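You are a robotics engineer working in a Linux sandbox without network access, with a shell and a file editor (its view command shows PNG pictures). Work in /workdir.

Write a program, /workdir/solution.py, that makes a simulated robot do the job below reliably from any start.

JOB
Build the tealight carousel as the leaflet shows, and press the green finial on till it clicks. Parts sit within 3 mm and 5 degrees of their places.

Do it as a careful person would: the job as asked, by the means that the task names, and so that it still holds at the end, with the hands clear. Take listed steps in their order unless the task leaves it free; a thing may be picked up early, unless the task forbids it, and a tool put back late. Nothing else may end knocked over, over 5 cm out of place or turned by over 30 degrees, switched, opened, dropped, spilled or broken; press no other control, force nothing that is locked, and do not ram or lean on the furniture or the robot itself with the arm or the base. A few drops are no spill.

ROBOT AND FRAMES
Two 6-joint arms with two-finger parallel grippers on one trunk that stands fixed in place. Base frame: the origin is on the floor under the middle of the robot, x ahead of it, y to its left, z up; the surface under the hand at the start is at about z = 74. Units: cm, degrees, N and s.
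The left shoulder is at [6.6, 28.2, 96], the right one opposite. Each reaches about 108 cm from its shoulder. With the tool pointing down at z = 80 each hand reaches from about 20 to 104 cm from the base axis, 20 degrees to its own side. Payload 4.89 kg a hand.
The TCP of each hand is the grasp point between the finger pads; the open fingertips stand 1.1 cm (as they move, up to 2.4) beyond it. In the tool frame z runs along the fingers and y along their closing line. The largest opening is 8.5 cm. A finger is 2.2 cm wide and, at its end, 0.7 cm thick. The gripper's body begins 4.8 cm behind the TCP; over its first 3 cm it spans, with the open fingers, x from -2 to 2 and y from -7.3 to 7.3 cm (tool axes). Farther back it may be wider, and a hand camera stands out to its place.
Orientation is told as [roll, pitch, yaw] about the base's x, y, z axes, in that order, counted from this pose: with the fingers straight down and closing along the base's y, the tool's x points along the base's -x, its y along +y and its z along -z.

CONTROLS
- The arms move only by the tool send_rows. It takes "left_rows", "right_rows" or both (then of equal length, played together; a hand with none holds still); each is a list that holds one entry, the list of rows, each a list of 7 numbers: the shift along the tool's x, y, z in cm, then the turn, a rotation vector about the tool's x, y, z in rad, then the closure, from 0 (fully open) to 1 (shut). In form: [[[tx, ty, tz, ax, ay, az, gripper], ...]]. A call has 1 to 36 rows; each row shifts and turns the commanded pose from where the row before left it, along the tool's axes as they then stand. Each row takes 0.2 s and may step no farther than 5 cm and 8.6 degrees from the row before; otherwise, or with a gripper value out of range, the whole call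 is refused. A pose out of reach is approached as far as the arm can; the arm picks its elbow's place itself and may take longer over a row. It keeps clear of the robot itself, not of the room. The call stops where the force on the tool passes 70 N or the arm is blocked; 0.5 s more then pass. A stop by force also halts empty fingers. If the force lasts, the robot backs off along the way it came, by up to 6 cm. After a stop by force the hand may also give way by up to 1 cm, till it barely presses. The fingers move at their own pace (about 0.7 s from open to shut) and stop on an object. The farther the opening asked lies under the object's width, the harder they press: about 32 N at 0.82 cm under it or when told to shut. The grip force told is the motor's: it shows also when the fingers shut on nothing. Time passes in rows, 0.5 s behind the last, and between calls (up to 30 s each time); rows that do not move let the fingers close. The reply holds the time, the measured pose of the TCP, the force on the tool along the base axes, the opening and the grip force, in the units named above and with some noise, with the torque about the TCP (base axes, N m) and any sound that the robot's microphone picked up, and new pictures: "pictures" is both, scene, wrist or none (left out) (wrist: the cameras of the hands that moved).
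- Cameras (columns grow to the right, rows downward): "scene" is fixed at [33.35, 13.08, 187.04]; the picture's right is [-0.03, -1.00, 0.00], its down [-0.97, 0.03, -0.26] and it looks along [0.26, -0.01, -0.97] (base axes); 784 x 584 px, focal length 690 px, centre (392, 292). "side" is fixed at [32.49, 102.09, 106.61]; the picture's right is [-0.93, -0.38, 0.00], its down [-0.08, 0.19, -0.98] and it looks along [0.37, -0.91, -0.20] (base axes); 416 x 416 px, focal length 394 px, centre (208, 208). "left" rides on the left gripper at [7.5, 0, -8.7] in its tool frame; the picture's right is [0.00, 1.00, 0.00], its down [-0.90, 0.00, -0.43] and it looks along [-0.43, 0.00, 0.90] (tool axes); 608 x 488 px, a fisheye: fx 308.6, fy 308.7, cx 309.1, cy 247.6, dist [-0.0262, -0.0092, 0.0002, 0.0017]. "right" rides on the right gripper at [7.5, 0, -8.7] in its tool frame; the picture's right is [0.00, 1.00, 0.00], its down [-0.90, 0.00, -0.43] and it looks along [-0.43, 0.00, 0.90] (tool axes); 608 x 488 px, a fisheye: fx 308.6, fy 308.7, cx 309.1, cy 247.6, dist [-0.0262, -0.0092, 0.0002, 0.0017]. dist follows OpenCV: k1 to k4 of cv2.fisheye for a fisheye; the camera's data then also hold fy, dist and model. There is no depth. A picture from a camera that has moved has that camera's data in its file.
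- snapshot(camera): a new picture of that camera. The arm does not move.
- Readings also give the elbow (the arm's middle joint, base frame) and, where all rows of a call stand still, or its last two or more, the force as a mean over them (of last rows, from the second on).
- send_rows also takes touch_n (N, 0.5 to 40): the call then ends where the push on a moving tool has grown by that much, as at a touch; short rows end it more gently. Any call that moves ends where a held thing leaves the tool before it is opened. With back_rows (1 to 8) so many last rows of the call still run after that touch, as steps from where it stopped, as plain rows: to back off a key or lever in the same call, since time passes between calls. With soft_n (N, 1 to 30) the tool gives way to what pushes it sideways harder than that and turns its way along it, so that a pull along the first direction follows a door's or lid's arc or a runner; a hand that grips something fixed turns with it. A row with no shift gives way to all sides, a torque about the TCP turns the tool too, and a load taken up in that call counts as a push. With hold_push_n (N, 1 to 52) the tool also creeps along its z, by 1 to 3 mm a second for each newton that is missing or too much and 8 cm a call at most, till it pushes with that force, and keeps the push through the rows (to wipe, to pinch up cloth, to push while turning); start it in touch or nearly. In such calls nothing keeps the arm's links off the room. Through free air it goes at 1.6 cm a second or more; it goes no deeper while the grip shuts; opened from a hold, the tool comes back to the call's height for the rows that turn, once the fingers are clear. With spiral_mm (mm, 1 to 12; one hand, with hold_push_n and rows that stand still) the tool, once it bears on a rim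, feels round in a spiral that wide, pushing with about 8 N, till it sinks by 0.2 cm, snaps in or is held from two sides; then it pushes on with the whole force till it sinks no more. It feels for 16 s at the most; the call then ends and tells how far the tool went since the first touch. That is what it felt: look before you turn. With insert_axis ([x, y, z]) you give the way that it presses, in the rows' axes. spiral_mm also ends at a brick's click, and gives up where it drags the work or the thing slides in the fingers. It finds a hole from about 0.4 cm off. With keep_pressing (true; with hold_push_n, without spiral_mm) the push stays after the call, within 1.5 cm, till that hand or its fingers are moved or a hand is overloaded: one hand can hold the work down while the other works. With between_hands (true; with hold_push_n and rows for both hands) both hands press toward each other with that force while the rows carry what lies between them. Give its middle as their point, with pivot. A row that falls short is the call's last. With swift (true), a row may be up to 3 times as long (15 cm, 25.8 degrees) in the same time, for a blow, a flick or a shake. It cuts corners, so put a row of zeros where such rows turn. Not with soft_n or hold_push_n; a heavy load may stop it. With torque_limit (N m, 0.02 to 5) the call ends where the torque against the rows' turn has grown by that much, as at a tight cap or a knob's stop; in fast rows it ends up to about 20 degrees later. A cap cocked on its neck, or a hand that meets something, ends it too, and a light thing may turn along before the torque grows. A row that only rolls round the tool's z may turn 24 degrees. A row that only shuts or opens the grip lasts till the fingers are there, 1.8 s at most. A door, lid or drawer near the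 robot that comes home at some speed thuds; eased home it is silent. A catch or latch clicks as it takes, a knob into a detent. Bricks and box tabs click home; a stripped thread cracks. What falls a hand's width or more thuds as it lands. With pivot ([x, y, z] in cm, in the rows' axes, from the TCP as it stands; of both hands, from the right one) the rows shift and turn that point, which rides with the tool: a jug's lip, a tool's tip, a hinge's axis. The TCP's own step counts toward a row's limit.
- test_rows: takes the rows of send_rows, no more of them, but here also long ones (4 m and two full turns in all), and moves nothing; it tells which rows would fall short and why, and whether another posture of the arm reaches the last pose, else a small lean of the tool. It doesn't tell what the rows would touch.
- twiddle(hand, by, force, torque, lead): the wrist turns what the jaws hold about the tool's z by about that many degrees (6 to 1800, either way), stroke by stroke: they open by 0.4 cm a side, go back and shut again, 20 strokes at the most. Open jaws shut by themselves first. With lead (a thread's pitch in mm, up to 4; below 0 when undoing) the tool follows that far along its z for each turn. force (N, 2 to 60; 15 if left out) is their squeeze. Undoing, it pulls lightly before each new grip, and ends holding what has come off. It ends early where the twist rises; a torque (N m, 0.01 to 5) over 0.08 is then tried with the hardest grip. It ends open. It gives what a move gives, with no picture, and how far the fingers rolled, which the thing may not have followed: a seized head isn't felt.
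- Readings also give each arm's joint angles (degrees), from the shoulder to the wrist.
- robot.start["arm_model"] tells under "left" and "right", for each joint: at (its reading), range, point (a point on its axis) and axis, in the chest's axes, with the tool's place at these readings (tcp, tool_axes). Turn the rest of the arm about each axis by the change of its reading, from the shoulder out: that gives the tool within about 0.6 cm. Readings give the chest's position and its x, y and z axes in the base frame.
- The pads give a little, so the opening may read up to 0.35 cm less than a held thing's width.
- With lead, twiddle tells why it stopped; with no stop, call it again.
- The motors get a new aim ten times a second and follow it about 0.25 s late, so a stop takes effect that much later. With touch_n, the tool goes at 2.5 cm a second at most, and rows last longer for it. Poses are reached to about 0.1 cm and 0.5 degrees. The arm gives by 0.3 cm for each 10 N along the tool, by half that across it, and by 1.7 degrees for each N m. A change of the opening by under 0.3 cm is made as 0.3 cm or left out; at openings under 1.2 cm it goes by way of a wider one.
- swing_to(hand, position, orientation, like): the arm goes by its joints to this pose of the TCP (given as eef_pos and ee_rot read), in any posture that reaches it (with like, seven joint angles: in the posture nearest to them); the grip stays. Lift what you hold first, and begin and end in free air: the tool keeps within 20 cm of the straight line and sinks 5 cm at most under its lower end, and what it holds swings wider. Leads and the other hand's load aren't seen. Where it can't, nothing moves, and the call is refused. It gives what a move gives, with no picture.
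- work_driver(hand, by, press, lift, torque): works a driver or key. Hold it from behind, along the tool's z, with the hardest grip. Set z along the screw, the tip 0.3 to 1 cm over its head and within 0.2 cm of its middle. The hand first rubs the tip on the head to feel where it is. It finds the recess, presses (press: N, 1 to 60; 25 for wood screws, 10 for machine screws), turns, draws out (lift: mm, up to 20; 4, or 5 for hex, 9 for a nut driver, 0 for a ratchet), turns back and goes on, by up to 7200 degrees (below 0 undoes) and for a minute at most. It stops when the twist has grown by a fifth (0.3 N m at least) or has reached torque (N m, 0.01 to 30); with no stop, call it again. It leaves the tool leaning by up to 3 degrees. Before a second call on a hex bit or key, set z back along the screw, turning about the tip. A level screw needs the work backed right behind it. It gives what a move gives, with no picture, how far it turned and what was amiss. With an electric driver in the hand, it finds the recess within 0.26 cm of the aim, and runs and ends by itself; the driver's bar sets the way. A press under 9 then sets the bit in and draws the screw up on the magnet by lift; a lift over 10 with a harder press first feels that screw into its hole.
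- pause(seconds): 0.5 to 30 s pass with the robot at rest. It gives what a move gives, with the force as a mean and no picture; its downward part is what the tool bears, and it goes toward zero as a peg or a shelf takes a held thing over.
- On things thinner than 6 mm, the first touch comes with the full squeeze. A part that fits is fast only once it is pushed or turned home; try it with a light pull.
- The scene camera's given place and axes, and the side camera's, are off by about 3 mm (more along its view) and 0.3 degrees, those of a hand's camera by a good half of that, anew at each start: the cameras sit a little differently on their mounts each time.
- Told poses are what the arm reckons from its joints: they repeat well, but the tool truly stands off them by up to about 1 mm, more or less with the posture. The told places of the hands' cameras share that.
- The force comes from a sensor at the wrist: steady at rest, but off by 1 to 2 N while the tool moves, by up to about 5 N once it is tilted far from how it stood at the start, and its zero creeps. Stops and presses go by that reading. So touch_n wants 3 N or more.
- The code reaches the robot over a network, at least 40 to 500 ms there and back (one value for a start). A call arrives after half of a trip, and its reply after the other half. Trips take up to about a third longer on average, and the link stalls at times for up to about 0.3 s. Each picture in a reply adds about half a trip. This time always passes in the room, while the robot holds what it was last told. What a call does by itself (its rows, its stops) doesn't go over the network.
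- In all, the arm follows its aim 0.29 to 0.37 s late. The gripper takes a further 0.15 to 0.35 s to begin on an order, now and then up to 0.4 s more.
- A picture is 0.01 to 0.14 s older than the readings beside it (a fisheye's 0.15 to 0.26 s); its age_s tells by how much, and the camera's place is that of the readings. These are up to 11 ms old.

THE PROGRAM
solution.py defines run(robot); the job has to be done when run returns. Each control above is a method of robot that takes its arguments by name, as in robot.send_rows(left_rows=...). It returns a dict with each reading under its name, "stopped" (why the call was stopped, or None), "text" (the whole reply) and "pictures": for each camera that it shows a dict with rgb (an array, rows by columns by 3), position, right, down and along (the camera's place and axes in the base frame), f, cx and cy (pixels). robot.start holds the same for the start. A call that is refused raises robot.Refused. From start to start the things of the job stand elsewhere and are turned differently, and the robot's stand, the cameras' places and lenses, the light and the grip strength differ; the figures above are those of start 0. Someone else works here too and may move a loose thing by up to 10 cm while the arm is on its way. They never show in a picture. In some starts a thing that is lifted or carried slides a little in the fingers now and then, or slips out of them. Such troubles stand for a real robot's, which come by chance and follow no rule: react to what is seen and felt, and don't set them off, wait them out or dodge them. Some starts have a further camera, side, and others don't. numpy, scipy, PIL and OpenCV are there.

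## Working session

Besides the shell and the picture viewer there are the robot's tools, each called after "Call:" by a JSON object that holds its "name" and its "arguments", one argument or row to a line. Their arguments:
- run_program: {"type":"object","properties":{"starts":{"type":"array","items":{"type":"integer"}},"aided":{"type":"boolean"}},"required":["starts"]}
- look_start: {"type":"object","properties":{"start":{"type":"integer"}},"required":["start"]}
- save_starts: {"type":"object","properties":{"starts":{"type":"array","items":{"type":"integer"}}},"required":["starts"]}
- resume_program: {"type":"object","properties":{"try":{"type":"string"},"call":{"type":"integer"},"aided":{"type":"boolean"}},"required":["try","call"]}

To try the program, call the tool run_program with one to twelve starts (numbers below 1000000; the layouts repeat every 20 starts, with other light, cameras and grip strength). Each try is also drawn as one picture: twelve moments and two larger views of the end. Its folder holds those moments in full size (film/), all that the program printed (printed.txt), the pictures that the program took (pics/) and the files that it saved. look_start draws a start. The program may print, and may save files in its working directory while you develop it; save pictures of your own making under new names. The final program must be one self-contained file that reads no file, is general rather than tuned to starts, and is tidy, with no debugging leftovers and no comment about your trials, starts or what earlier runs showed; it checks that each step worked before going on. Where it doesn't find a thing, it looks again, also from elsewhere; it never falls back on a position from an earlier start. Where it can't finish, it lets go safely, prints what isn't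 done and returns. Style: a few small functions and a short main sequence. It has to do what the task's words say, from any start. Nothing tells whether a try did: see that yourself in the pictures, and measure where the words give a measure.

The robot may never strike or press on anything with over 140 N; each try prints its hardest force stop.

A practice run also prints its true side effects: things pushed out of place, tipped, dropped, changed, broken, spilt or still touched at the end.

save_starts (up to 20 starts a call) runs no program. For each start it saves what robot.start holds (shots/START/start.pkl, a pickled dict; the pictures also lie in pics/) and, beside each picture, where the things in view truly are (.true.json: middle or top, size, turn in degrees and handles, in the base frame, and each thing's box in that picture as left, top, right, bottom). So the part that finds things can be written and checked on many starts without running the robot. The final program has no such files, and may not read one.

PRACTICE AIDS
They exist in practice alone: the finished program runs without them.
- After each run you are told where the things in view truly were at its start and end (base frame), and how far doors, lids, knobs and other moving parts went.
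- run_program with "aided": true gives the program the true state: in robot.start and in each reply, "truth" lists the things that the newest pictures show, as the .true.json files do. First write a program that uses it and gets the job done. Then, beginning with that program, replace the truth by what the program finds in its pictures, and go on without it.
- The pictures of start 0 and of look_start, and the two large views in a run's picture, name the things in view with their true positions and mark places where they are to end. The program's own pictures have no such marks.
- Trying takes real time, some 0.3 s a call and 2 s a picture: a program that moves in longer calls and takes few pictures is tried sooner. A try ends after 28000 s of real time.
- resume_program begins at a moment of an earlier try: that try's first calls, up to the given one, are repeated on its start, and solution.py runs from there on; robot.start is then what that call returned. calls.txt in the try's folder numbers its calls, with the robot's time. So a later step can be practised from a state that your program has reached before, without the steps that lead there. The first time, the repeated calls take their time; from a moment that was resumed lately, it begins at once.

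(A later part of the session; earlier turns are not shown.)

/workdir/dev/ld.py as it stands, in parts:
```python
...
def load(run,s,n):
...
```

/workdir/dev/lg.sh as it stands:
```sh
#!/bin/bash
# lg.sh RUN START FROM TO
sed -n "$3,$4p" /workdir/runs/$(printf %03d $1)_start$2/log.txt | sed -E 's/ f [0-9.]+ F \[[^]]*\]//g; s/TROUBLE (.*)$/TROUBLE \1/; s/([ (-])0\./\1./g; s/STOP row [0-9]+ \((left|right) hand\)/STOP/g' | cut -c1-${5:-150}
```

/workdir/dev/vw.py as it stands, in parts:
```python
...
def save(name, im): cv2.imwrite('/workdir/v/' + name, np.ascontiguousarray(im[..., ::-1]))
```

Call:
{"name": "run_program", "arguments": {
  "starts": [275,297,240,213,226,261,267,278,274,283]
}}

```text
start 275: the program ran to its end; ended at 7707 s after 3459 calls; force stops 1, the hardest at 70 N; side effects: none; picture: runs/025_start275/film.png
truly, at the start (base frame, cm): carousel base middle [65.9, 15.3, 76.0], turned 15.0 degrees; tealight middle [42.0, 24.7, 75.1], turned 57.0 degrees; tealight middle [61.0, 41.2, 75.1], turned -98.0 degrees; tealight middle [46.9, 16.5, 75.1], turned 176.0 degrees; tealight middle [50.5, 50.5, 75.1], turned -95.0 degrees; green mast middle [69.4, 40.2, 80.3], turned 75.0 degrees; brass spindle middle [61.0, 35.5, 77.5], turned -173.0 degrees; red hub middle [47.4, -6.9, 75.3], turned 171.0 degrees; wooden vane middle [68.0, -3.0, 76.5], turned 0.0 degrees; wooden vane middle [44.6, -29.6, 75.1], turned -168.0 degrees; wooden vane middle [85.8, -8.1, 75.1], turned 143.0 degrees; wooden vane middle [33.8, 8.0, 75.1], turned 141.0 degrees; wooden vane middle [35.1, -3.0, 75.1], turned 149.0 degrees; wooden vane middle [74.0, -27.7, 75.1], turned 118.0 degrees; green finial middle [48.2, -15.1, 74.9], turned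 41.0 degrees; mast holder middle [68.7, 37.5, 75.3], turned -105.0 degrees
truly, at the end (base frame, cm): carousel base middle [67.5, 17.1, 76.0], turned 15.0 degrees; tealight middle [61.8, 20.5, 76.9], turned 73.0 degrees; tealight middle [73.3, 13.9, 76.9], turned -36.0 degrees; tealight middle [70.9, 22.9, 76.9], turned 155.0 degrees; tealight middle [64.3, 11.5, 76.9], turned -42.0 degrees; green mast middle [67.5, 17.1, 81.5], turned 49.0 degrees; brass spindle middle [67.5, 17.1, 89.0], turned 128.0 degrees; red hub middle [67.5, 17.1, 90.0], turned 114.0 degrees; wooden vane middle [73.9, 16.4, 91.1], turned -6.0 degrees; wooden vane middle [44.6, -29.6, 75.1], turned -168.0 degrees; wooden vane middle [63.7, 11.8, 90.9], turned -126.0 degrees; wooden vane middle [61.1, 17.8, 91.0], turned 174.0 degrees; wooden vane middle [70.1, 11.2, 90.9], turned -66.0 degrees; wooden vane middle [74.0, -27.7, 75.1], turned 118.0 degrees; green finial middle [48.2, -15.1, 74.9], turned 41.0 degrees; pink tablet middle [31.9, -52.0, 79.0], turned -90.0 degrees
Trouble: no loose tealight is in sight.
Trouble: no good grip on the tealight.
Trouble: no loose tealight is in sight.
Trouble: the tealight is not where it was.
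Trouble: the tealight is not where it was.
Trouble: no loose tealight is in sight.
Trouble: no loose tealight is in sight.
Trouble: no loose tealight is in sight.
Trouble: no loose tealight is in sight.
Trouble: no loose tealight is in sight.
Trouble: the tealight does not sit right.
Trouble: the tealight does not sit right.
Trouble: no loose tealight is in sight.
Trouble: the tealight is not where it was.
Trouble: the tealight is not where it was.
Trouble: no loose tealight is in sight.
Trouble: no loose tealight is in sight.
Trouble: no loose tealight is in sight.
Trouble: no loose tealight is in sight.
Trouble: the tealight does not sit right.
Trouble: the tealight does not sit right.
Trouble: the spindle is not where it was.
Trouble: the spindle is not where it was.
Trouble: no loose vane is in sight.
Trouble: the tealight is not where it was.
Trouble: the vane is not where it was.
Trouble: the vane is not where it was.
Trouble: the tealight does not sit right.
Trouble: the vane is not where it was.
Trouble: the tealight does not sit right.
Trouble: no loose vane is in sight.
Trouble: the tealight is not where it was.
Trouble: the tealight is not where it was.
Trouble: the hub does not sit right.
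Trouble: the vane does not sit right.
Trouble: the left hand did not get there: stopped in row 15 (left hand): the force on the tool passed its limit at 70 N (the readings are from after the stop); the commanded pose is now the measured one.
Not done: 3 x tealight, 1 x hub, 6 x vane, 1 x finial, the finial's click

start 297: the program ran to its end; ended at 1148 s after 603 calls; force stops 0; side effects: none; picture: runs/025_start297/film.png
truly, at the start (base frame, cm): carousel base middle [62.7, 10.7, 76.0], turned -89.0 degrees; tealight middle [72.7, 39.3, 75.1], turned 110.0 degrees; tealight middle [53.5, 27.9, 75.1], turned -138.0 degrees; tealight middle [39.0, 18.7, 75.1], turned 171.0 degrees; tealight middle [63.3, 44.8, 75.1], turned -126.0 degrees; green mast middle [61.3, 32.3, 80.3], turned 87.0 degrees; brass spindle middle [48.9, 22.5, 77.5], turned 18.0 degrees; red hub middle [43.6, 6.8, 75.3], turned -61.0 degrees; wooden vane middle [43.7, -28.0, 75.1], turned -142.0 degrees; wooden vane middle [45.6, -16.3, 75.1], turned 152.0 degrees; wooden vane middle [78.2, -30.8, 75.1], turned -51.0 degrees; wooden vane middle [67.1, -41.7, 75.1], turned 170.0 degrees; wooden vane middle [74.3, -17.5, 75.1], turned -114.0 degrees; wooden vane middle [56.2, -14.1, 75.1], turned 78.0 degrees; green finial middle [45.7, -4.3, 74.9], turned -178.0 degrees; vane holder middle [62.2, -19.5, 75.4], turned -90.0 degrees
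truly, at the end (base frame, cm): carousel base middle [62.7, 10.7, 76.0], turned -89.0 degrees; tealight middle [67.3, 15.4, 76.9], turned 91.0 degrees; tealight middle [58.0, 15.3, 76.9], turned -159.0 degrees; tealight middle [67.5, 6.1, 76.9], turned 167.0 degrees; tealight middle [58.1, 6.0, 76.9], turned -153.0 degrees; green mast middle [62.7, 10.7, 81.5], turned 68.0 degrees; brass spindle middle [62.8, 10.7, 89.0], turned 3.0 degrees; red hub middle [62.7, 10.7, 90.0], turned -59.0 degrees; wooden vane middle [65.9, 16.4, 91.0], turned 61.0 degrees; wooden vane middle [59.6, 5.1, 91.0], turned -119.0 degrees; wooden vane middle [59.4, 16.3, 91.0], turned 121.0 degrees; wooden vane middle [56.3, 10.7, 91.0], turned -179.0 degrees; wooden vane middle [66.0, 5.2, 91.0], turned -59.0 degrees; wooden vane middle [69.2, 10.8, 91.0], turned 1.0 degrees; green finial middle [62.8, 10.7, 93.1], turned -105.0 degrees; pink tablet middle [31.9, -57.0, 79.0], turned -90.0 degrees
Trouble: the tealight slipped out of the left hand.
Trouble: the vane slipped out of the right hand.
Trouble: the vane slipped out of the right hand.
The carousel is built, and the finial has clicked on.

start 240: the program ran to its end; ended at 1264 s after 619 calls; force stops 0; side effects: none; picture: runs/025_start240/film.png
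truly, at the start (base frame, cm): carousel base middle [63.8, 7.8, 76.0], turned -86.0 degrees; tealight middle [40.6, 22.2, 75.1], turned -24.0 degrees; tealight middle [68.1, 24.7, 75.1], turned 98.0 degrees; tealight middle [80.8, 14.9, 75.1], turned 24.0 degrees; tealight middle [47.6, 10.2, 75.1], turned 122.0 degrees; green mast middle [59.7, 36.8, 80.3], turned 74.0 degrees; brass spindle middle [60.2, 23.4, 77.5], turned -126.0 degrees; red hub middle [37.9, 13.5, 75.3], turned -176.0 degrees; wooden vane middle [55.9, -9.3, 75.1], turned 3.0 degrees; wooden vane middle [83.3, -6.9, 75.1], turned -20.0 degrees; wooden vane middle [84.3, -19.7, 75.1], turned -119.0 degrees; wooden vane middle [35.5, -2.3, 75.1], turned -13.0 degrees; wooden vane middle [46.1, -20.5, 75.1], turned -114.0 degrees; wooden vane middle [48.6, -32.6, 75.1], turned 111.0 degrees; green finial middle [52.1, -17.1, 74.9], turned -34.0 degrees; leaflet middle [89.7, 40.9, 87.3], turned -90.0 degrees
truly, at the end (base frame, cm): carousel base middle [63.8, 7.8, 76.0], turned -86.0 degrees; tealight middle [59.4, 2.8, 76.9], turned -39.0 degrees; tealight middle [68.1, 12.7, 76.9], turned 87.0 degrees; tealight middle [68.8, 3.5, 76.9], turned 29.0 degrees; tealight middle [58.8, 12.2, 76.9], turned 126.0 degrees; green mast middle [63.8, 7.8, 81.5], turned 50.0 degrees; brass spindle middle [63.8, 7.7, 89.0], turned -144.0 degrees; red hub middle [63.8, 7.7, 90.0], turned -177.0 degrees; wooden vane middle [67.4, 2.4, 91.0], turned -57.0 degrees; wooden vane middle [60.9, 2.0, 91.0], turned -117.0 degrees; wooden vane middle [70.2, 8.1, 91.0], turned 3.0 degrees; wooden vane middle [60.2, 13.1, 91.0], turned 123.0 degrees; wooden vane middle [57.4, 7.3, 91.0], turned -177.0 degrees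; wooden vane middle [66.7, 13.5, 91.0], turned 63.0 degrees; green finial middle [63.8, 7.7, 93.1], turned 140.0 degrees; pink tablet middle [31.9, -57.0, 79.0], turned -90.0 degrees
Trouble: the tealight slipped out of the left hand.
Trouble: the left hand did not get hold of the tealight.
Trouble: the hub slipped out of the left hand.
The carousel is built, and the finial has clicked on.

start 213: the program ran to its end; ended at 1196 s after 550 calls; force stops 0; side effects: none; picture: runs/025_start213/film.png
truly, at the start (base frame, cm): carousel base middle [65.0, 11.2, 76.0], turned -91.0 degrees; tealight middle [64.3, 48.6, 75.1], turned -71.0 degrees; tealight middle [56.1, 35.5, 75.1], turned -155.0 degrees; tealight middle [80.3, -1.9, 75.1], turned -123.0 degrees; tealight middle [36.6, 25.0, 75.1], turned -7.0 degrees; green mast middle [71.7, 31.8, 80.3], turned 93.0 degrees; brass spindle middle [62.3, 28.3, 77.5], turned 64.0 degrees; red hub middle [42.9, 17.3, 75.3], turned -21.0 degrees; wooden vane middle [53.7, -14.8, 75.1], turned -123.0 degrees; wooden vane middle [50.1, 1.1, 75.1], turned 77.0 degrees; wooden vane middle [74.3, -14.1, 75.1], turned 82.0 degrees; wooden vane middle [43.1, -25.4, 75.1], turned -139.0 degrees; wooden vane middle [70.5, -34.2, 75.1], turned -114.0 degrees; wooden vane middle [40.0, -7.0, 75.1], turned 157.0 degrees; green finial middle [69.5, -10.0, 74.9], turned 149.0 degrees; vane holder middle [62.2, -19.5, 75.4], turned -90.0 degrees
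truly, at the end (base frame, cm): carousel base middle [65.0, 11.2, 76.0], turned -91.0 degrees; tealight middle [60.2, 6.6, 76.9], turned -118.0 degrees; tealight middle [60.4, 16.0, 76.9], turned -173.0 degrees; tealight middle [69.6, 6.6, 76.9], turned -120.0 degrees; tealight middle [69.7, 15.8, 76.9], turned -5.0 degrees; green mast middle [65.0, 11.2, 81.5], turned 76.0 degrees; brass spindle middle [65.0, 11.2, 89.0], turned 53.0 degrees; red hub middle [65.0, 11.2, 90.0], turned -31.0 degrees; wooden vane middle [64.9, 4.8, 91.0], turned -91.0 degrees; wooden vane middle [70.5, 7.9, 91.0], turned -31.0 degrees; wooden vane middle [70.6, 14.3, 91.0], turned 29.0 degrees; wooden vane middle [65.1, 17.6, 91.0], turned 89.0 degrees; wooden vane middle [59.5, 14.5, 91.0], turned 149.0 degrees; wooden vane middle [59.4, 8.1, 91.0], turned -151.0 degrees; green finial middle [65.0, 11.2, 93.1], turned -93.0 degrees; pink tablet middle [31.9, -57.0, 79.0], turned -90.0 degrees
The carousel is built, and the finial has clicked on.

start 226: the program ran to its end; ended at 1204 s after 577 calls; force stops 0; side effects: none; picture: runs/025_start226/film.png
truly, at the start (base frame, cm): carousel base middle [69.1, 15.9, 76.0], turned -93.0 degrees; tealight middle [54.4, 11.7, 75.1], turned -178.0 degrees; tealight middle [43.3, 12.0, 75.1], turned -81.0 degrees; tealight middle [60.2, 34.2, 75.1], turned 119.0 degrees; tealight middle [49.7, 35.5, 75.1], turned 75.0 degrees; green mast middle [69.0, 37.1, 80.3], turned 91.0 degrees; brass spindle middle [83.9, 8.2, 77.5], turned -72.0 degrees; red hub middle [46.9, 2.1, 75.3], turned 71.0 degrees; wooden vane middle [47.7, -9.3, 75.1], turned 11.0 degrees; wooden vane middle [84.1, -9.5, 75.1], turned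 -91.0 degrees; wooden vane middle [58.6, -9.7, 75.1], turned 124.0 degrees; wooden vane middle [61.0, -24.1, 75.2], turned -75.0 degrees; wooden vane middle [63.9, -37.2, 75.1], turned -154.0 degrees; wooden vane middle [73.0, -26.0, 76.5], turned 0.0 degrees; green finial middle [52.9, -20.6, 74.9], turned 130.0 degrees; vane holder middle [67.2, -14.5, 75.4], turned -90.0 degrees
truly, at the end (base frame, cm): carousel base middle [69.1, 15.9, 76.0], turned -93.0 degrees; tealight middle [64.3, 11.4, 76.9], turned 175.0 degrees; tealight middle [73.6, 11.0, 76.9], turned -67.0 degrees; tealight middle [64.6, 20.7, 76.9], turned 99.0 degrees; tealight middle [74.0, 20.3, 76.9], turned 56.0 degrees; green mast middle [69.1, 15.9, 81.5], turned 67.0 degrees; brass spindle middle [69.1, 15.9, 89.0], turned -72.0 degrees; red hub middle [69.1, 15.9, 90.0], turned 88.0 degrees; wooden vane middle [69.4, 22.3, 91.0], turned 88.0 degrees; wooden vane middle [74.5, 12.4, 91.0], turned -32.0 degrees; wooden vane middle [68.8, 9.4, 91.0], turned -92.0 degrees; wooden vane middle [63.4, 12.9, 91.0], turned -152.0 degrees; wooden vane middle [74.8, 18.9, 91.0], turned 28.0 degrees; wooden vane middle [63.7, 19.3, 91.0], turned 148.0 degrees; green finial middle [69.1, 15.9, 93.1], turned -64.0 degrees; pink tablet middle [36.9, -52.0, 79.0], turned -90.0 degrees
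Trouble: the vane slipped out of the left hand.
The carousel is built, and the finial has clicked on.

start 261: the program ran to its end; ended at 1199 s after 552 calls; force stops 0; side effects: none; picture: runs/025_start261/film.png
truly, at the start (base frame, cm): carousel base middle [84.0, -2.0, 76.0], turned 9.0 degrees; tealight middle [62.7, 9.0, 75.1], turned 62.0 degrees; tealight middle [67.1, 40.1, 75.1], turned 164.0 degrees; tealight middle [52.2, 18.9, 75.1], turned -83.0 degrees; tealight middle [64.7, 28.4, 75.1], turned -17.0 degrees; green mast middle [73.0, 23.7, 80.3], turned 94.0 degrees; brass spindle middle [68.1, 5.0, 77.5], turned 107.0 degrees; red hub middle [66.8, -1.5, 75.3], turned -85.0 degrees; wooden vane middle [73.3, -40.2, 75.1], turned -109.0 degrees; wooden vane middle [73.0, -17.6, 76.5], turned 0.0 degrees; wooden vane middle [47.1, 2.1, 75.1], turned 5.0 degrees; wooden vane middle [55.0, -32.8, 75.1], turned -110.0 degrees; wooden vane middle [55.2, -11.6, 75.1], turned 90.0 degrees; wooden vane middle [77.1, -26.3, 75.1], turned 170.0 degrees; green finial middle [84.7, -35.0, 74.9], turned 52.0 degrees; vane holder middle [67.2, -24.5, 75.4], turned -90.0 degrees
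truly, at the end (base frame, cm): carousel base middle [84.0, -2.0, 76.0], turned 9.0 degrees; tealight middle [78.7, 2.0, 76.9], turned 56.0 degrees; tealight middle [89.4, -5.9, 76.9], turned -137.0 degrees; tealight middle [87.9, 3.4, 76.9], turned -117.0 degrees; tealight middle [80.1, -7.2, 76.9], turned -80.0 degrees; green mast middle [84.0, -2.0, 81.5], turned -44.0 degrees; brass spindle middle [84.1, -2.0, 89.0], turned 65.0 degrees; red hub middle [84.1, -2.0, 90.0], turned -82.0 degrees; wooden vane middle [89.2, 1.9, 91.0], turned 38.0 degrees; wooden vane middle [78.1, 0.5, 91.0], turned 158.0 degrees; wooden vane middle [83.2, 4.4, 91.0], turned 98.0 degrees; wooden vane middle [79.0, -5.9, 91.0], turned -142.0 degrees; wooden vane middle [90.0, -4.5, 91.0], turned -22.0 degrees; wooden vane middle [84.9, -8.4, 91.0], turned -82.0 degrees; green finial middle [84.1, -2.0, 93.1], turned -177.0 degrees; pink tablet middle [36.9, -62.0, 79.0], turned -90.0 degrees
truly, parts that move: window handle turns from 0 (shut) to 90 (open) degrees: 0 at the start, 0 to 0 on the way, 0 at the end
Trouble: the vane slipped out of the right hand.
The carousel is built, and the finial has clicked on.

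start 267: the program ran to its end; ended at 1156 s after 593 calls; force stops 0; side effects: none; picture: runs/025_start267/film.png
truly, at the start (base frame, cm): carousel base middle [60.0, 10.6, 76.0], turned -81.0 degrees; tealight middle [75.9, 3.0, 75.1], turned 93.0 degrees; tealight middle [80.3, 39.8, 75.1], turned -99.0 degrees; tealight middle [65.4, 37.1, 75.1], turned -30.0 degrees; tealight middle [39.3, 28.7, 75.1], turned -9.0 degrees; green mast middle [76.4, 27.8, 80.3], turned 82.0 degrees; brass spindle middle [66.4, 30.5, 77.5], turned -164.0 degrees; red hub middle [57.3, -7.2, 75.3], turned -177.0 degrees; wooden vane middle [62.1, -19.2, 75.1], turned -121.0 degrees; wooden vane middle [61.0, -33.9, 75.1], turned -119.0 degrees; wooden vane middle [86.1, -15.7, 75.1], turned 11.0 degrees; wooden vane middle [43.4, -15.2, 75.1], turned 156.0 degrees; wooden vane middle [74.5, -25.1, 76.5], turned 2.0 degrees; wooden vane middle [71.3, -37.1, 75.1], turned 173.0 degrees; green finial middle [77.2, -9.4, 74.9], turned 23.0 degrees; mast holder middle [76.0, 25.1, 75.3], turned -98.0 degrees
truly, at the end (base frame, cm): carousel base middle [60.0, 10.6, 76.0], turned -81.0 degrees; tealight middle [65.3, 6.7, 76.9], turned 99.0 degrees; tealight middle [56.1, 5.2, 76.9], turned -107.0 degrees; tealight middle [63.9, 15.9, 76.9], turned -49.0 degrees; tealight middle [54.7, 14.4, 76.9], turned -6.0 degrees; green mast middle [60.0, 10.6, 81.5], turned 70.0 degrees; brass spindle middle [60.0, 10.6, 89.0], turned 176.0 degrees; red hub middle [60.0, 10.6, 90.0], turned -171.0 degrees; wooden vane middle [66.4, 11.6, 91.0], turned 9.0 degrees; wooden vane middle [57.8, 4.6, 91.0], turned -111.0 degrees; wooden vane middle [62.3, 16.6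, 91.0], turned 69.0 degrees; wooden vane middle [53.7, 9.5, 91.0], turned -171.0 degrees; wooden vane middle [64.1, 5.6, 91.0], turned -51.0 degrees; wooden vane middle [55.9, 15.6, 91.0], turned 129.0 degrees; green finial middle [60.0, 10.6, 93.1], turned -67.0 degrees; pink tablet middle [36.9, -57.0, 79.0], turned -90.0 degrees
Trouble: the tealight slipped out of the left hand.
Trouble: the vane slipped out of the right hand.
Trouble: the vane slipped out of the right hand.
The carousel is built, and the finial has clicked on.

start 278: the program ran to its end; ended at 1273 s after 607 calls; force stops 0; side effects: none; picture: runs/025_start278/film.png
truly, at the start (base frame, cm): carousel base middle [69.7, 8.2, 76.0], turned -88.0 degrees; tealight middle [40.1, 26.6, 75.1], turned -137.0 degrees; tealight middle [48.5, 28.8, 75.1], turned -79.0 degrees; tealight middle [63.4, 30.5, 75.1], turned 100.0 degrees; tealight middle [59.6, 23.0, 75.1], turned -90.0 degrees; green mast middle [74.9, 36.6, 80.3], turned 78.0 degrees; brass spindle middle [76.5, 21.0, 77.5], turned 68.0 degrees; red hub middle [49.6, 0.4, 75.3], turned 57.0 degrees; wooden vane middle [44.2, 11.9, 75.1], turned 137.0 degrees; wooden vane middle [56.9, -9.2, 75.1], turned 85.0 degrees; wooden vane middle [80.6, -9.8, 75.1], turned 89.0 degrees; wooden vane middle [82.2, -22.4, 75.1], turned -29.0 degrees; wooden vane middle [41.9, -16.0, 75.1], turned -105.0 degrees; wooden vane middle [56.2, -23.9, 75.1], turned -74.0 degrees; green finial middle [84.9, -41.5, 74.9], turned 112.0 degrees; mast holder middle [74.3, 33.9, 75.3], turned -102.0 degrees
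truly, at the end (base frame, cm): carousel base middle [69.7, 8.2, 76.0], turned -88.0 degrees; tealight middle [74.5, 3.7, 76.9], turned -149.0 degrees; tealight middle [74.2, 13.0, 76.9], turned -92.0 degrees; tealight middle [65.1, 3.4, 76.9], turned 74.0 degrees; tealight middle [64.8, 12.7, 76.9], turned -105.0 degrees; green mast middle [69.7, 8.2, 81.5], turned 50.0 degrees; brass spindle middle [69.7, 8.2, 89.0], turned 56.0 degrees; red hub middle [69.7, 8.2, 90.0], turned 62.0 degrees; wooden vane middle [66.7, 2.5, 91.0], turned -118.0 degrees; wooden vane middle [73.1, 2.8, 91.0], turned -58.0 degrees; wooden vane middle [76.1, 8.5, 91.0], turned 2.0 degrees; wooden vane middle [72.7, 13.9, 91.0], turned 62.0 degrees; wooden vane middle [63.3, 8.0, 91.0], turned -178.0 degrees; wooden vane middle [66.3, 13.7, 91.0], turned 122.0 degrees; green finial middle [69.7, 8.2, 93.1], turned -73.0 degrees; pink tablet middle [36.9, -57.0, 79.0], turned -90.0 degrees
Trouble: the vane slipped out of the right hand.
The carousel is built, and the finial has clicked on.

start 274: the program ran to its end; ended at 1114 s after 552 calls; force stops 0; side effects: none; picture: runs/025_start274/film.png
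truly, at the start (base frame, cm): carousel base middle [67.9, 13.5, 76.0], turned -90.0 degrees; tealight middle [63.5, 39.8, 75.1], turned -70.0 degrees; tealight middle [67.0, 32.0, 75.1], turned -156.0 degrees; tealight middle [50.5, 16.7, 75.1], turned -20.0 degrees; tealight middle [60.6, 48.0, 75.1], turned 57.0 degrees; green mast middle [74.1, 37.7, 80.3], turned 88.0 degrees; brass spindle middle [62.0, 26.3, 77.5], turned -149.0 degrees; red hub middle [59.1, -7.1, 75.3], turned -70.0 degrees; wooden vane middle [88.3, 5.3, 75.1], turned -135.0 degrees; wooden vane middle [50.1, 7.6, 75.1], turned -179.0 degrees; wooden vane middle [81.9, -5.4, 75.1], turned -57.0 degrees; wooden vane middle [44.0, -9.4, 75.1], turned -120.0 degrees; wooden vane middle [49.6, -5.3, 75.1], turned 87.0 degrees; wooden vane middle [84.5, -28.9, 75.1], turned -133.0 degrees; green finial middle [55.6, -34.6, 74.9], turned 49.0 degrees; vane holder middle [67.2, -14.5, 75.4], turned -90.0 degrees
truly, at the end (base frame, cm): carousel base middle [67.9, 13.5, 76.0], turned -90.0 degrees; tealight middle [63.3, 8.8, 76.9], turned -103.0 degrees; tealight middle [72.6, 18.2, 76.9], turned -175.0 degrees; tealight middle [63.2, 18.1, 76.9], turned -22.0 degrees; tealight middle [72.6, 8.8, 76.9], turned 16.0 degrees; green mast middle [67.9, 13.5, 81.5], turned 70.0 degrees; brass spindle middle [67.9, 13.5, 89.0], turned -154.0 degrees; red hub middle [68.0, 13.5, 90.0], turned -60.0 degrees; wooden vane middle [74.4, 13.6, 91.0], turned 0.0 degrees; wooden vane middle [71.2, 8.0, 91.0], turned -60.0 degrees; wooden vane middle [64.7, 8.0, 91.0], turned -120.0 degrees; wooden vane middle [64.7, 19.1, 91.0], turned 120.0 degrees; wooden vane middle [71.1, 19.1, 91.0], turned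 60.0 degrees; wooden vane middle [61.5, 13.5, 91.0], turned -180.0 degrees; green finial middle [67.9, 13.5, 93.1], turned -75.0 degrees; pink tablet middle [36.9, -52.0, 79.0], turned -90.0 degrees
The carousel is built, and the finial has clicked on.

start 283: the program ran to its end; ended at 1137 s after 540 calls; force stops 0; side effects: none; picture: runs/025_start283/film.png
truly, at the start (base frame, cm): carousel base middle [71.5, 13.0, 76.0], turned -95.0 degrees; tealight middle [63.0, 45.1, 75.1], turned -126.0 degrees; tealight middle [58.1, 37.3, 75.1], turned -110.0 degrees; tealight middle [71.2, 49.6, 75.1], turned 177.0 degrees; tealight middle [45.0, 45.8, 75.1], turned 133.0 degrees; green mast middle [67.2, 34.3, 80.3], turned 92.0 degrees; brass spindle middle [56.9, 18.9, 77.5], turned -99.0 degrees; red hub middle [53.6, -14.3, 75.3], turned 46.0 degrees; wooden vane middle [79.2, -4.5, 75.1], turned -76.0 degrees; wooden vane middle [65.8, -28.7, 76.3], turned -25.0 degrees; wooden vane middle [81.8, -34.3, 75.1], turned 78.0 degrees; wooden vane middle [88.6, -8.5, 75.1], turned 23.0 degrees; wooden vane middle [48.9, 4.0, 75.1], turned 72.0 degrees; wooden vane middle [61.9, -6.6, 75.1], turned -107.0 degrees; green finial middle [55.7, 26.4, 74.9], turned -34.0 degrees; mast holder middle [67.3, 31.5, 75.3], turned -88.0 degrees
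truly, at the end (base frame, cm): carousel base middle [71.5, 13.0, 76.0], turned -95.0 degrees; tealight middle [76.6, 17.3, 76.9], turned -147.0 degrees; tealight middle [67.3, 18.1, 76.9], turned -131.0 degrees; tealight middle [66.4, 8.8, 76.9], turned 142.0 degrees; tealight middle [75.7, 8.0, 76.9], turned 97.0 degrees; green mast middle [71.5, 13.0, 81.5], turned 80.0 degrees; brass spindle middle [71.5, 13.0, 89.0], turned -100.0 degrees; red hub middle [71.5, 13.0, 90.0], turned 85.0 degrees; wooden vane middle [70.9, 6.6, 91.0], turned -95.0 degrees; wooden vane middle [72.1, 19.4, 91.0], turned 85.0 degrees; wooden vane middle [66.2, 16.7, 91.0], turned 145.0 degrees; wooden vane middle [77.4, 15.7, 91.0], turned 25.0 degrees; wooden vane middle [65.6, 10.3, 91.0], turned -155.0 degrees; wooden vane middle [76.8, 9.3, 91.0], turned -35.0 degrees; green finial middle [71.5, 13.0, 93.1], turned 145.0 degrees; pink tablet middle [36.9, -52.0, 79.0], turned -90.0 degrees
The carousel is built, and the finial has clicked on.
```

```bash
cd /workdir/dev; wc -l ../runs/025_start275/log.txt; ./lg.sh 25 275 1 45 120; cat ov.py
```

```text
1162 ../runs/025_start275/log.txt
1 moved []
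2 survey {}
3 locate base .68 (65.87 15.29 73.96) yaw 14.9 tilt .1
4 install tealight 0 t=23.3
5 locate tealight .41 (46.84 16.46 74.01) yaw .5 tilt 1.0
6 tumbled tealight -.50 (38.37 14.52 74.39) yaw -36.0 tilt 135.0
7 edges tealight .08 (35.85 12.58 75.90) yaw -175.4 tilt 89.9
8 moved []
9 survey {}
10 locate tealight .40 (46.84 16.53 74.01) yaw -4.1 tilt .3
11 tumbled tealight .32 (46.96 9.05 80.22) yaw 38.1 tilt 11.9
12 edges tealight .22 (46.96 9.05 80.22) yaw 38.1 tilt 11.9
13 moved []
14 survey {}
15 locate tealight .42 (46.87 16.50 74.02) yaw -14.3 tilt .7
16 tumbled tealight .09 (42.05 15.25 75.14) yaw -36.6 tilt 49.3
17 edges tealight .15 (38.21 9.37 75.91) yaw -164.3 tilt 90.0
18 locate tealight .55 (46.84 16.50 74.06) yaw -2.1 tilt 1.0
19 tumbled tealight .12 (41.87 21.78 78.14) yaw -136.7 tilt 67.0
20 edges tealight .14 (41.97 20.54 75.89) yaw 13.1 tilt 90.0
21 locate tealight .27 (58.56 -44.97 75.90) yaw -122.1 tilt 90.1
22 tumbled tealight .46 (58.26 -48.56 74.22) yaw -98.7 tilt 18.3
23 edges tealight .36 (58.26 -48.56 74.22) yaw -98.7 tilt 18.3
24 locate tealight .19 (58.06 -15.27 75.90) yaw 130.8 tilt 90.0
25 tumbled tealight .37 (55.63 -12.83 74.76) yaw 10.4 tilt 2.0
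26 edges tealight .27 (55.63 -12.83 74.76) yaw 10.4 tilt 2.0
27 locate tealight .33 (57.84 -47.70 75.89) yaw -89.5 tilt 89.8
28 tumbled tealight .53 (54.83 -46.50 74.20) yaw -115.5 tilt 18.9
29 edges tealight .43 (54.83 -46.50 74.20) yaw -115.5 tilt 18.9
30 locate tealight .62 (70.08 -2.53 75.90) yaw 82.7 tilt 89.6
31 tumbled tealight .10 (62.18 -8.02 80.29) yaw 21.3 tilt 67.1
32 edges tealight .18 (66.28 -9.38 75.92) yaw 180.0 tilt 91.3
33 TROUBLE left t=255.2 gap 8.52 at [ 33.  58. 106.] right t=299.6 gap 8.52 at [ 40. -40.  89.] no loose tealight is in 
34 moved []
35 survey {}
36 install tealight 0 t=303.6
37 locate tealight .49 (46.89 16.56 74.01) yaw 3.5 tilt .2
38 tumbled tealight .39 (37.66 19.36 74.11) yaw -36.0 tilt 30.0
39 edges tealight .29 (37.66 19.36 74.11) yaw -36.0 tilt 30.0
40 moved []
41 survey {}
42 locate tealight .42 (46.84 16.50 74.01) yaw -4.6 tilt .8
43 tumbled tealight .14 (51.43 18.43 80.47) yaw -119.1 tilt 100.5
44 edges tealight .14 (54.18 19.42 75.94) yaw -6.8 tilt 90.0
45 moved []
import sys,cv2,numpy as np,glob
from vw import grid
ims=[]
for a in sys.argv[1:]:
    if '_' in a: r,s=a.split('_'); run=f'/workdir/runs/{int(r):03d}_start{s}'
    else: ims.append(cv2.imread(f'{run}/ov/{int(a):03d}.png'))
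ims=[i for i in ims if i is not None]
cv2.imwrite('/workdir/v/ov.png',grid(tiles:=[i[:,k:k+400] if i.shape[0]==400 else i for i in ims for k in range(0,i.shape[1] if i.shape[0]==400 else 1,400)],min(4,len(tiles))))
```

```bash
cd /workdir/dev; n=$(grep -n "passed its limit" ../runs/025_start275/log.txt | head -1 | cut -d: -f1); ./lg.sh 25 275 $((n-34)) $((n+2)) 150
```

```text
1128 locate vane .15 (66.66 13.29 78.60) yaw 128.6 tilt .0
1129 tumbled vane -.04 (58.86 20.83 75.91) yaw -24.4 tilt 147.0
1130 edges vane -.14 (58.86 20.83 75.91) yaw -24.4 tilt 147.0
1131 TROUBLE left t=7576.0 gap 8.52 at [ 33.  58. 106.] right t=7604.5 gap 8.52 at [ 40. -40.  89.] no loose vane is in sight  
1132 moved [('vane', array([70.4, 10.8, 91. ])), ('vane', array([72.5, 11.6, 76.6]))]
1133 survey {}
1134 measure base .53 (66.08 15.28 73.95) yaw 17.7 tilt .2 d [ .   -.03  .01]
1135 measure tealight .48 (71.80 12.42 75.73) yaw -7.3 tilt 1.2 d [-.04  .23  .  ]
1136 TROUBLE left t=7618.7 gap 8.52 at [ 69.  12. 102.] right t=7608.3 gap 8.52 at [ 33. -58. 106.] the tealight is not where it was  
1137 moved [('vane', array([63.2, 19.2, 78.4]))]
1138 survey {}
1139 measure base .68 (66.06 15.23 73.94) yaw 15.5 tilt .2 d [-.02 -.05 -.01]
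1140 measure tealight .45 (69.26 20.45 75.74) yaw 106.0 tilt .1 d [-.08 -.35  .  ]
1141 TROUBLE left t=7635.4 gap 8.52 at [ 66.  15. 103.] right t=7608.3 gap 8.52 at [ 33. -58. 106.] the tealight is not where it was  
1142 moved [('tealight', array([69.3, 20.8, 76.6]))]
1143 survey {}
1144 measure base .63 (66.09 15.16 73.96) yaw 13.3 tilt .2 d [ .03 -.07  .01]
1145 measure tealight .68 (60.57 18.55 75.79) yaw -16.2 tilt 1.2 d [ .13 -.09  .01]
1146 measure hub .74 (66.11 15.26 88.67) yaw -.8 tilt .7 d [-.02  .04  .01]
1147 TROUBLE left t=7649.9 gap 8.52 at [ 70.  15. 102.] right t=7608.3 gap 8.52 at [ 33. -58. 106.] the hub does not sit right  
1148 moved [('vane', array([67.5, 13.7, 76.5])), ('tealight', array([68.7, 21.3, 77.7]))]
1149 survey {}
1150 measure base .57 (66.09 15.26 73.96) yaw 10.1 tilt .2 d [ .   .1 -. ]
1151 measure tealight .64 (62.74 9.69 75.77) yaw 42.1 tilt 1.4 d [ .4  -.08  .01]
1152 measure vane .68 (64.29 15.21 91.25) yaw 178.4 tilt 1.7 d [ .16  .04 -.01]
1153 TROUBLE left t=7666.7 gap 8.52 at [ 69.  12. 102.] right t=7608.3 gap 8.52 at [ 33. -58. 106.] the vane does not sit right  
1154 moved [('vane', array([59.7, 15.3, 90.9])), ('vane', array([63.3, 19.3, 78.4]))]
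1155 survey {}
1156 measure base .58 (66.16 15.27 73.98) yaw 13.2 tilt .2 d [0.07 .01 .02]
1157 install tealight 2 t=7683.4
1158 locate tealight .75 (71.81 11.83 75.82) yaw 45.6 tilt .4
1159 tumbled tealight .82 (71.86 12.04 76.03) yaw -29.8 tilt 8.2
1160 wick (array([0.]), np.float64(-1.0))
1161 pick 6.4 left w 3.8 final True tilt 21 in-part 20 at [63. 10. 76.]
1162 TROUBLE left t=7700.9 gap 5.23 STOP: the fo at [60.  8. 87.] right t=7608.3 gap 8.52 at [ 33. -58. 106.] the left hand did not get there: stopped
```

```bash
cd /workdir/dev; python ov.py 25_275 3 5 6 18 1134 1145 1152; cat > t35.py <<'E'
from ld import *
import vw
ims=[]
for n in (3,5,1134): 
    cell,view,hand=load(25,275,n); ims.append(view.lens['rgb']); print(hand.name,(view.lens['rgb'].min(2)>250).mean())
vw.save('m.png',np.hstack(ims))
E
python t35.py
```

```text
left 0.2710411723468507
left 0.39157544219154444
left 0.31342347929249353
```

View /workdir/v/ov.png

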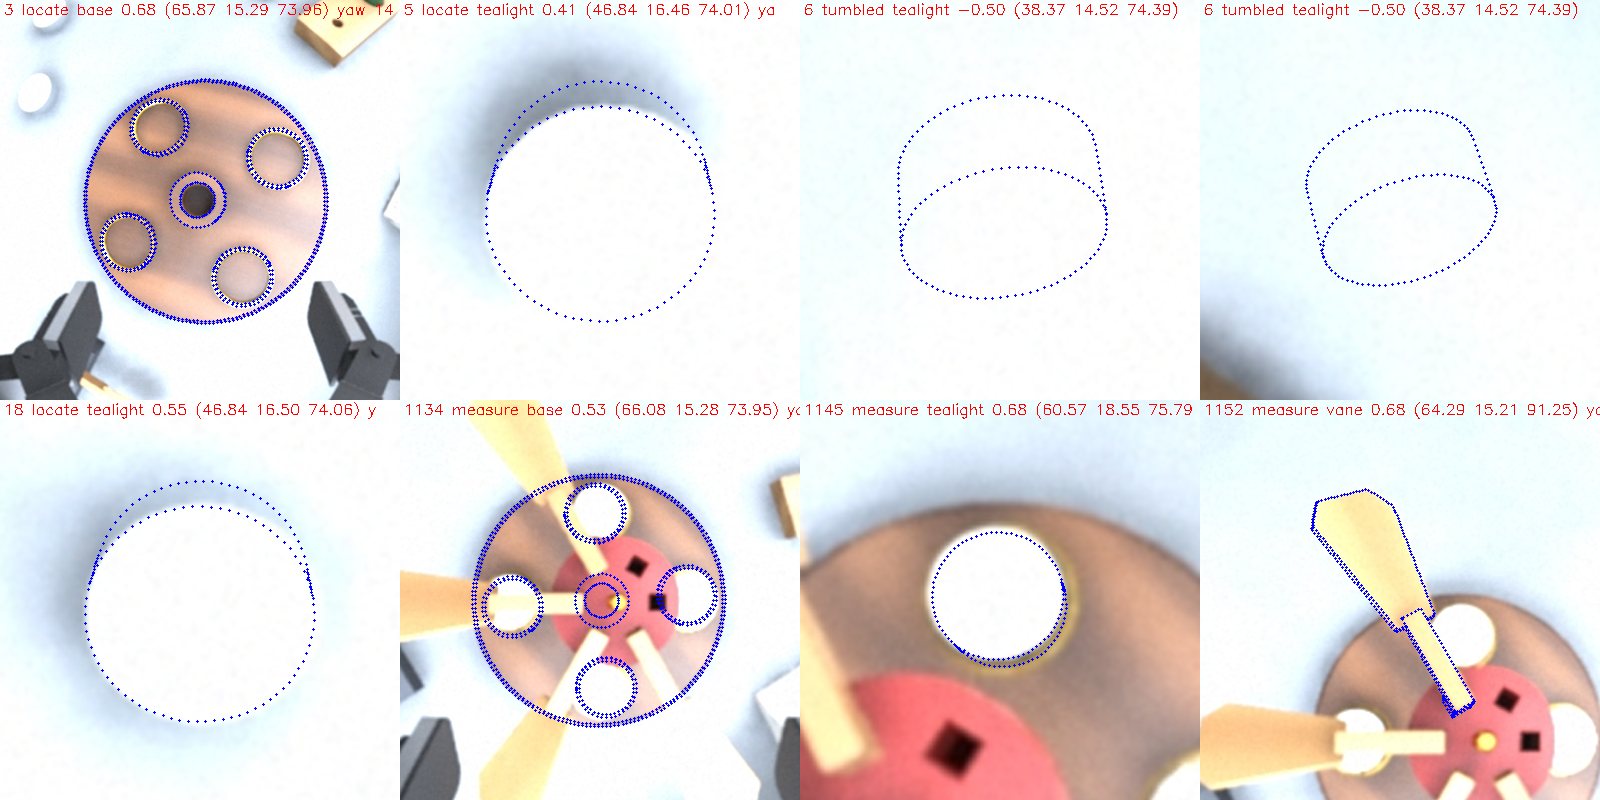

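View /workdir/v/m.png

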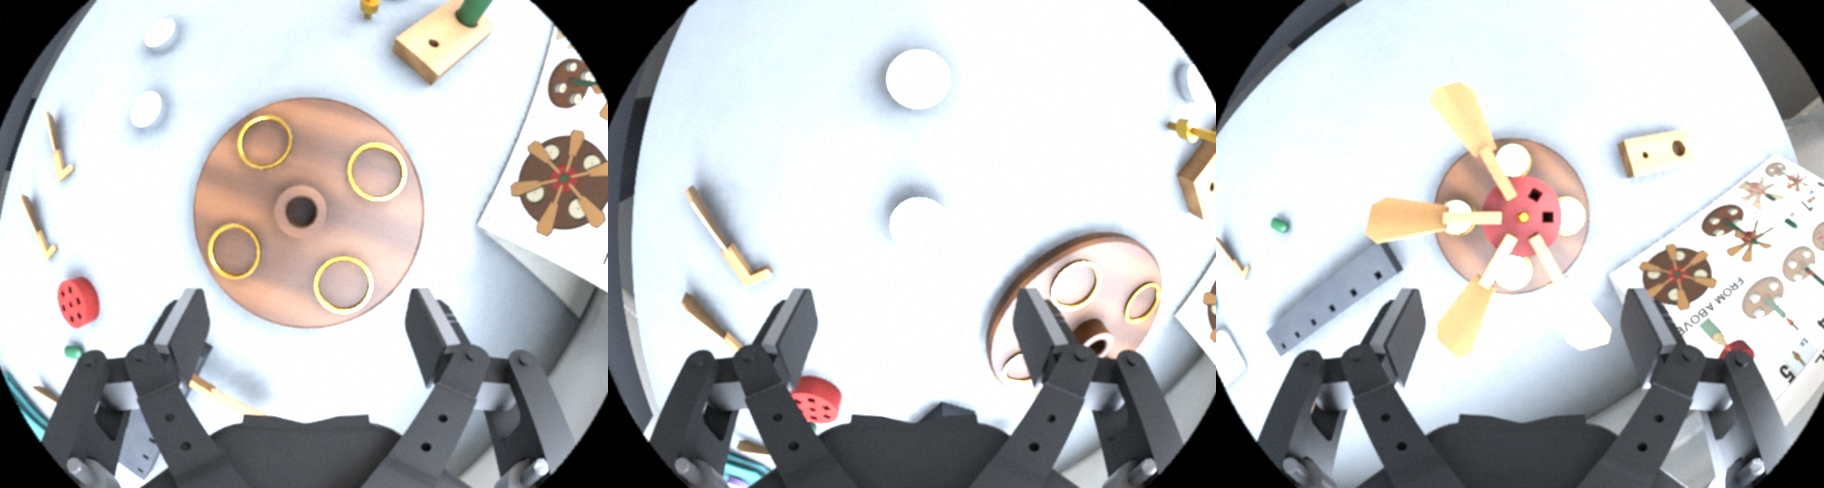

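```bash
cd /workdir/dev; cat > t36.py <<'E'
import pickle,glob,numpy as np,collections,re,sys
for run in sorted(glob.glob('../runs/025_*')+glob.glob('../runs/024_*')):
    G=collections.defaultdict(list)
    for f in sorted(glob.glob(run+'/ov/*.pkl'))[:200:4]:
        d=pickle.load(open(f,'rb')); G[d['hand']].append((d['lens']['rgb'].min(2)>250).mean())
    w=[float(x) for l in open(run+'/log.txt') if ' wick ' in l for x in re.findall(r'\d\.\d*',l.split(']')[0])]
    if max(max(v) for v in G.values())>.04: print(run[8:],{k:np.round(np.percentile(v,[0,50,100]),2).tolist() for k,v in G.items()},'wick',np.round(np.percentile(w,[0,25,50]),2))
S=collections.defaultdict(list)
for l in open('../runs/025_start275/log.txt'):
    w=l.split()
    if w[1] in ('locate','measure','held','side'):
        d=pickle.load(open(f'../runs/025_start275/ov/{int(w[0]):03d}.pkl','rb')); S[w[1],w[2],d['hand']].append((float(w[3]),int(w[0])))
for k,v in sorted(S.items()): print(*k,len(v),np.round(np.percentile([x for x,_ in v],[10,50,90]),2),[n for _,n in v[:4]])
E
python t36.py
```

```text
024_start38 {None: [0.02, 0.02, 0.02], 'left': [0.0, 0.0, 0.02], 'right': [0.0, 0.01, 0.05]} wick [0.2  0.26 0.3 ]
025_start240 {None: [0.0, 0.0, 0.0], 'left': [0.0, 0.01, 0.02], 'right': [0.0, 0.03, 0.12]} wick [0.15 0.24 0.3 ]
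025_start267 {None: [0.05, 0.05, 0.05], 'left': [0.0, 0.0, 0.0], 'right': [0.0, 0.01, 0.02]} wick [0.06 0.23 0.33]
025_start275 {None: [0.01, 0.01, 0.01], 'left': [0.05, 0.29, 0.58], 'right': [0.0, 0.01, 0.04]} wick [0.   0.01 0.04]
025_start278 {None: [0.0, 0.0, 0.0], 'left': [0.0, 0.01, 0.04], 'right': [0.0, 0.01, 0.02]} wick [0.11 0.15 0.18]
025_start297 {None: [0.0, 0.0, 0.0], 'left': [0.01, 0.03, 0.15], 'right': [0.0, 0.0, 0.01]} wick [0.11 0.16 0.27]
held hub right 1 [0.92 0.92 0.92] [885]
held mast right 1 [0.8 0.8 0.8] [834]
held spindle right 1 [0.76 0.76 0.76] [872]
held tealight left 17 [0.64 0.76 0.91] [53, 59, 65, 77]
held tealight right 12 [0.58 0.76 0.89] [71, 89, 406, 427]
held vane left 4 [0.57 0.66 0.7 ] [904, 916, 973, 1006]
held vane right 3 [0.75 0.76 0.87] [923, 980, 1013]
locate base left 1 [0.68 0.68 0.68] [3]
locate hub left 1 [0.9 0.9 0.9] [877]
locate mast left 1 [0.78 0.78 0.78] [827]
locate spindle left 3 [0.7  0.76 0.77] [839, 852, 863]
locate tealight left 129 [0.14 0.4  0.69] [5, 10, 15, 18]
locate tealight right 29 [0.16 0.33 0.81] [21, 27, 30, 47]
locate vane left 15 [0.02 0.37 0.5 ] [890, 928, 933, 938]
locate vane right 8 [0.11 0.68 0.91] [895, 911, 968, 998]
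measure base left 63 [0.6  0.69 0.79] [56, 57, 62, 63]
measure base right 20 [0.8  0.88 0.97] [102, 103, 180, 409]
measure hub left 13 [0.76 0.8  0.92] [879, 887, 919, 921]
measure hub right 2 [0.96 0.96 0.97] [900, 902]
measure mast left 6 [0.72 0.8  0.83] [829, 836, 850, 861]
measure spindle left 5 [0.47 0.59 0.81] [843, 854, 865, 874]
measure tealight left 63 [0.5  0.63 0.72] [149, 207, 210, 247]
measure tealight right 11 [0.58 0.93 0.98] [50, 100, 108, 178]
measure vane left 10 [0.42 0.56 0.76] [925, 957, 958, 982]
measure vane right 5 [0.84 0.88 0.9 ] [897, 906, 913, 970]
side base left 8 [0.61 0.76 0.78] [104, 411, 417, 472]
side base right 8 [0.74 0.78 0.85] [70, 88, 426, 777]
side hub left 1 [0.71 0.71 0.71] [903]
side hub right 3 [0.92 0.93 0.98] [922, 979, 1012]
side mast right 1 [0.76 0.76 0.76] [871]
side spindle right 1 [0.83 0.83 0.83] [884]
```

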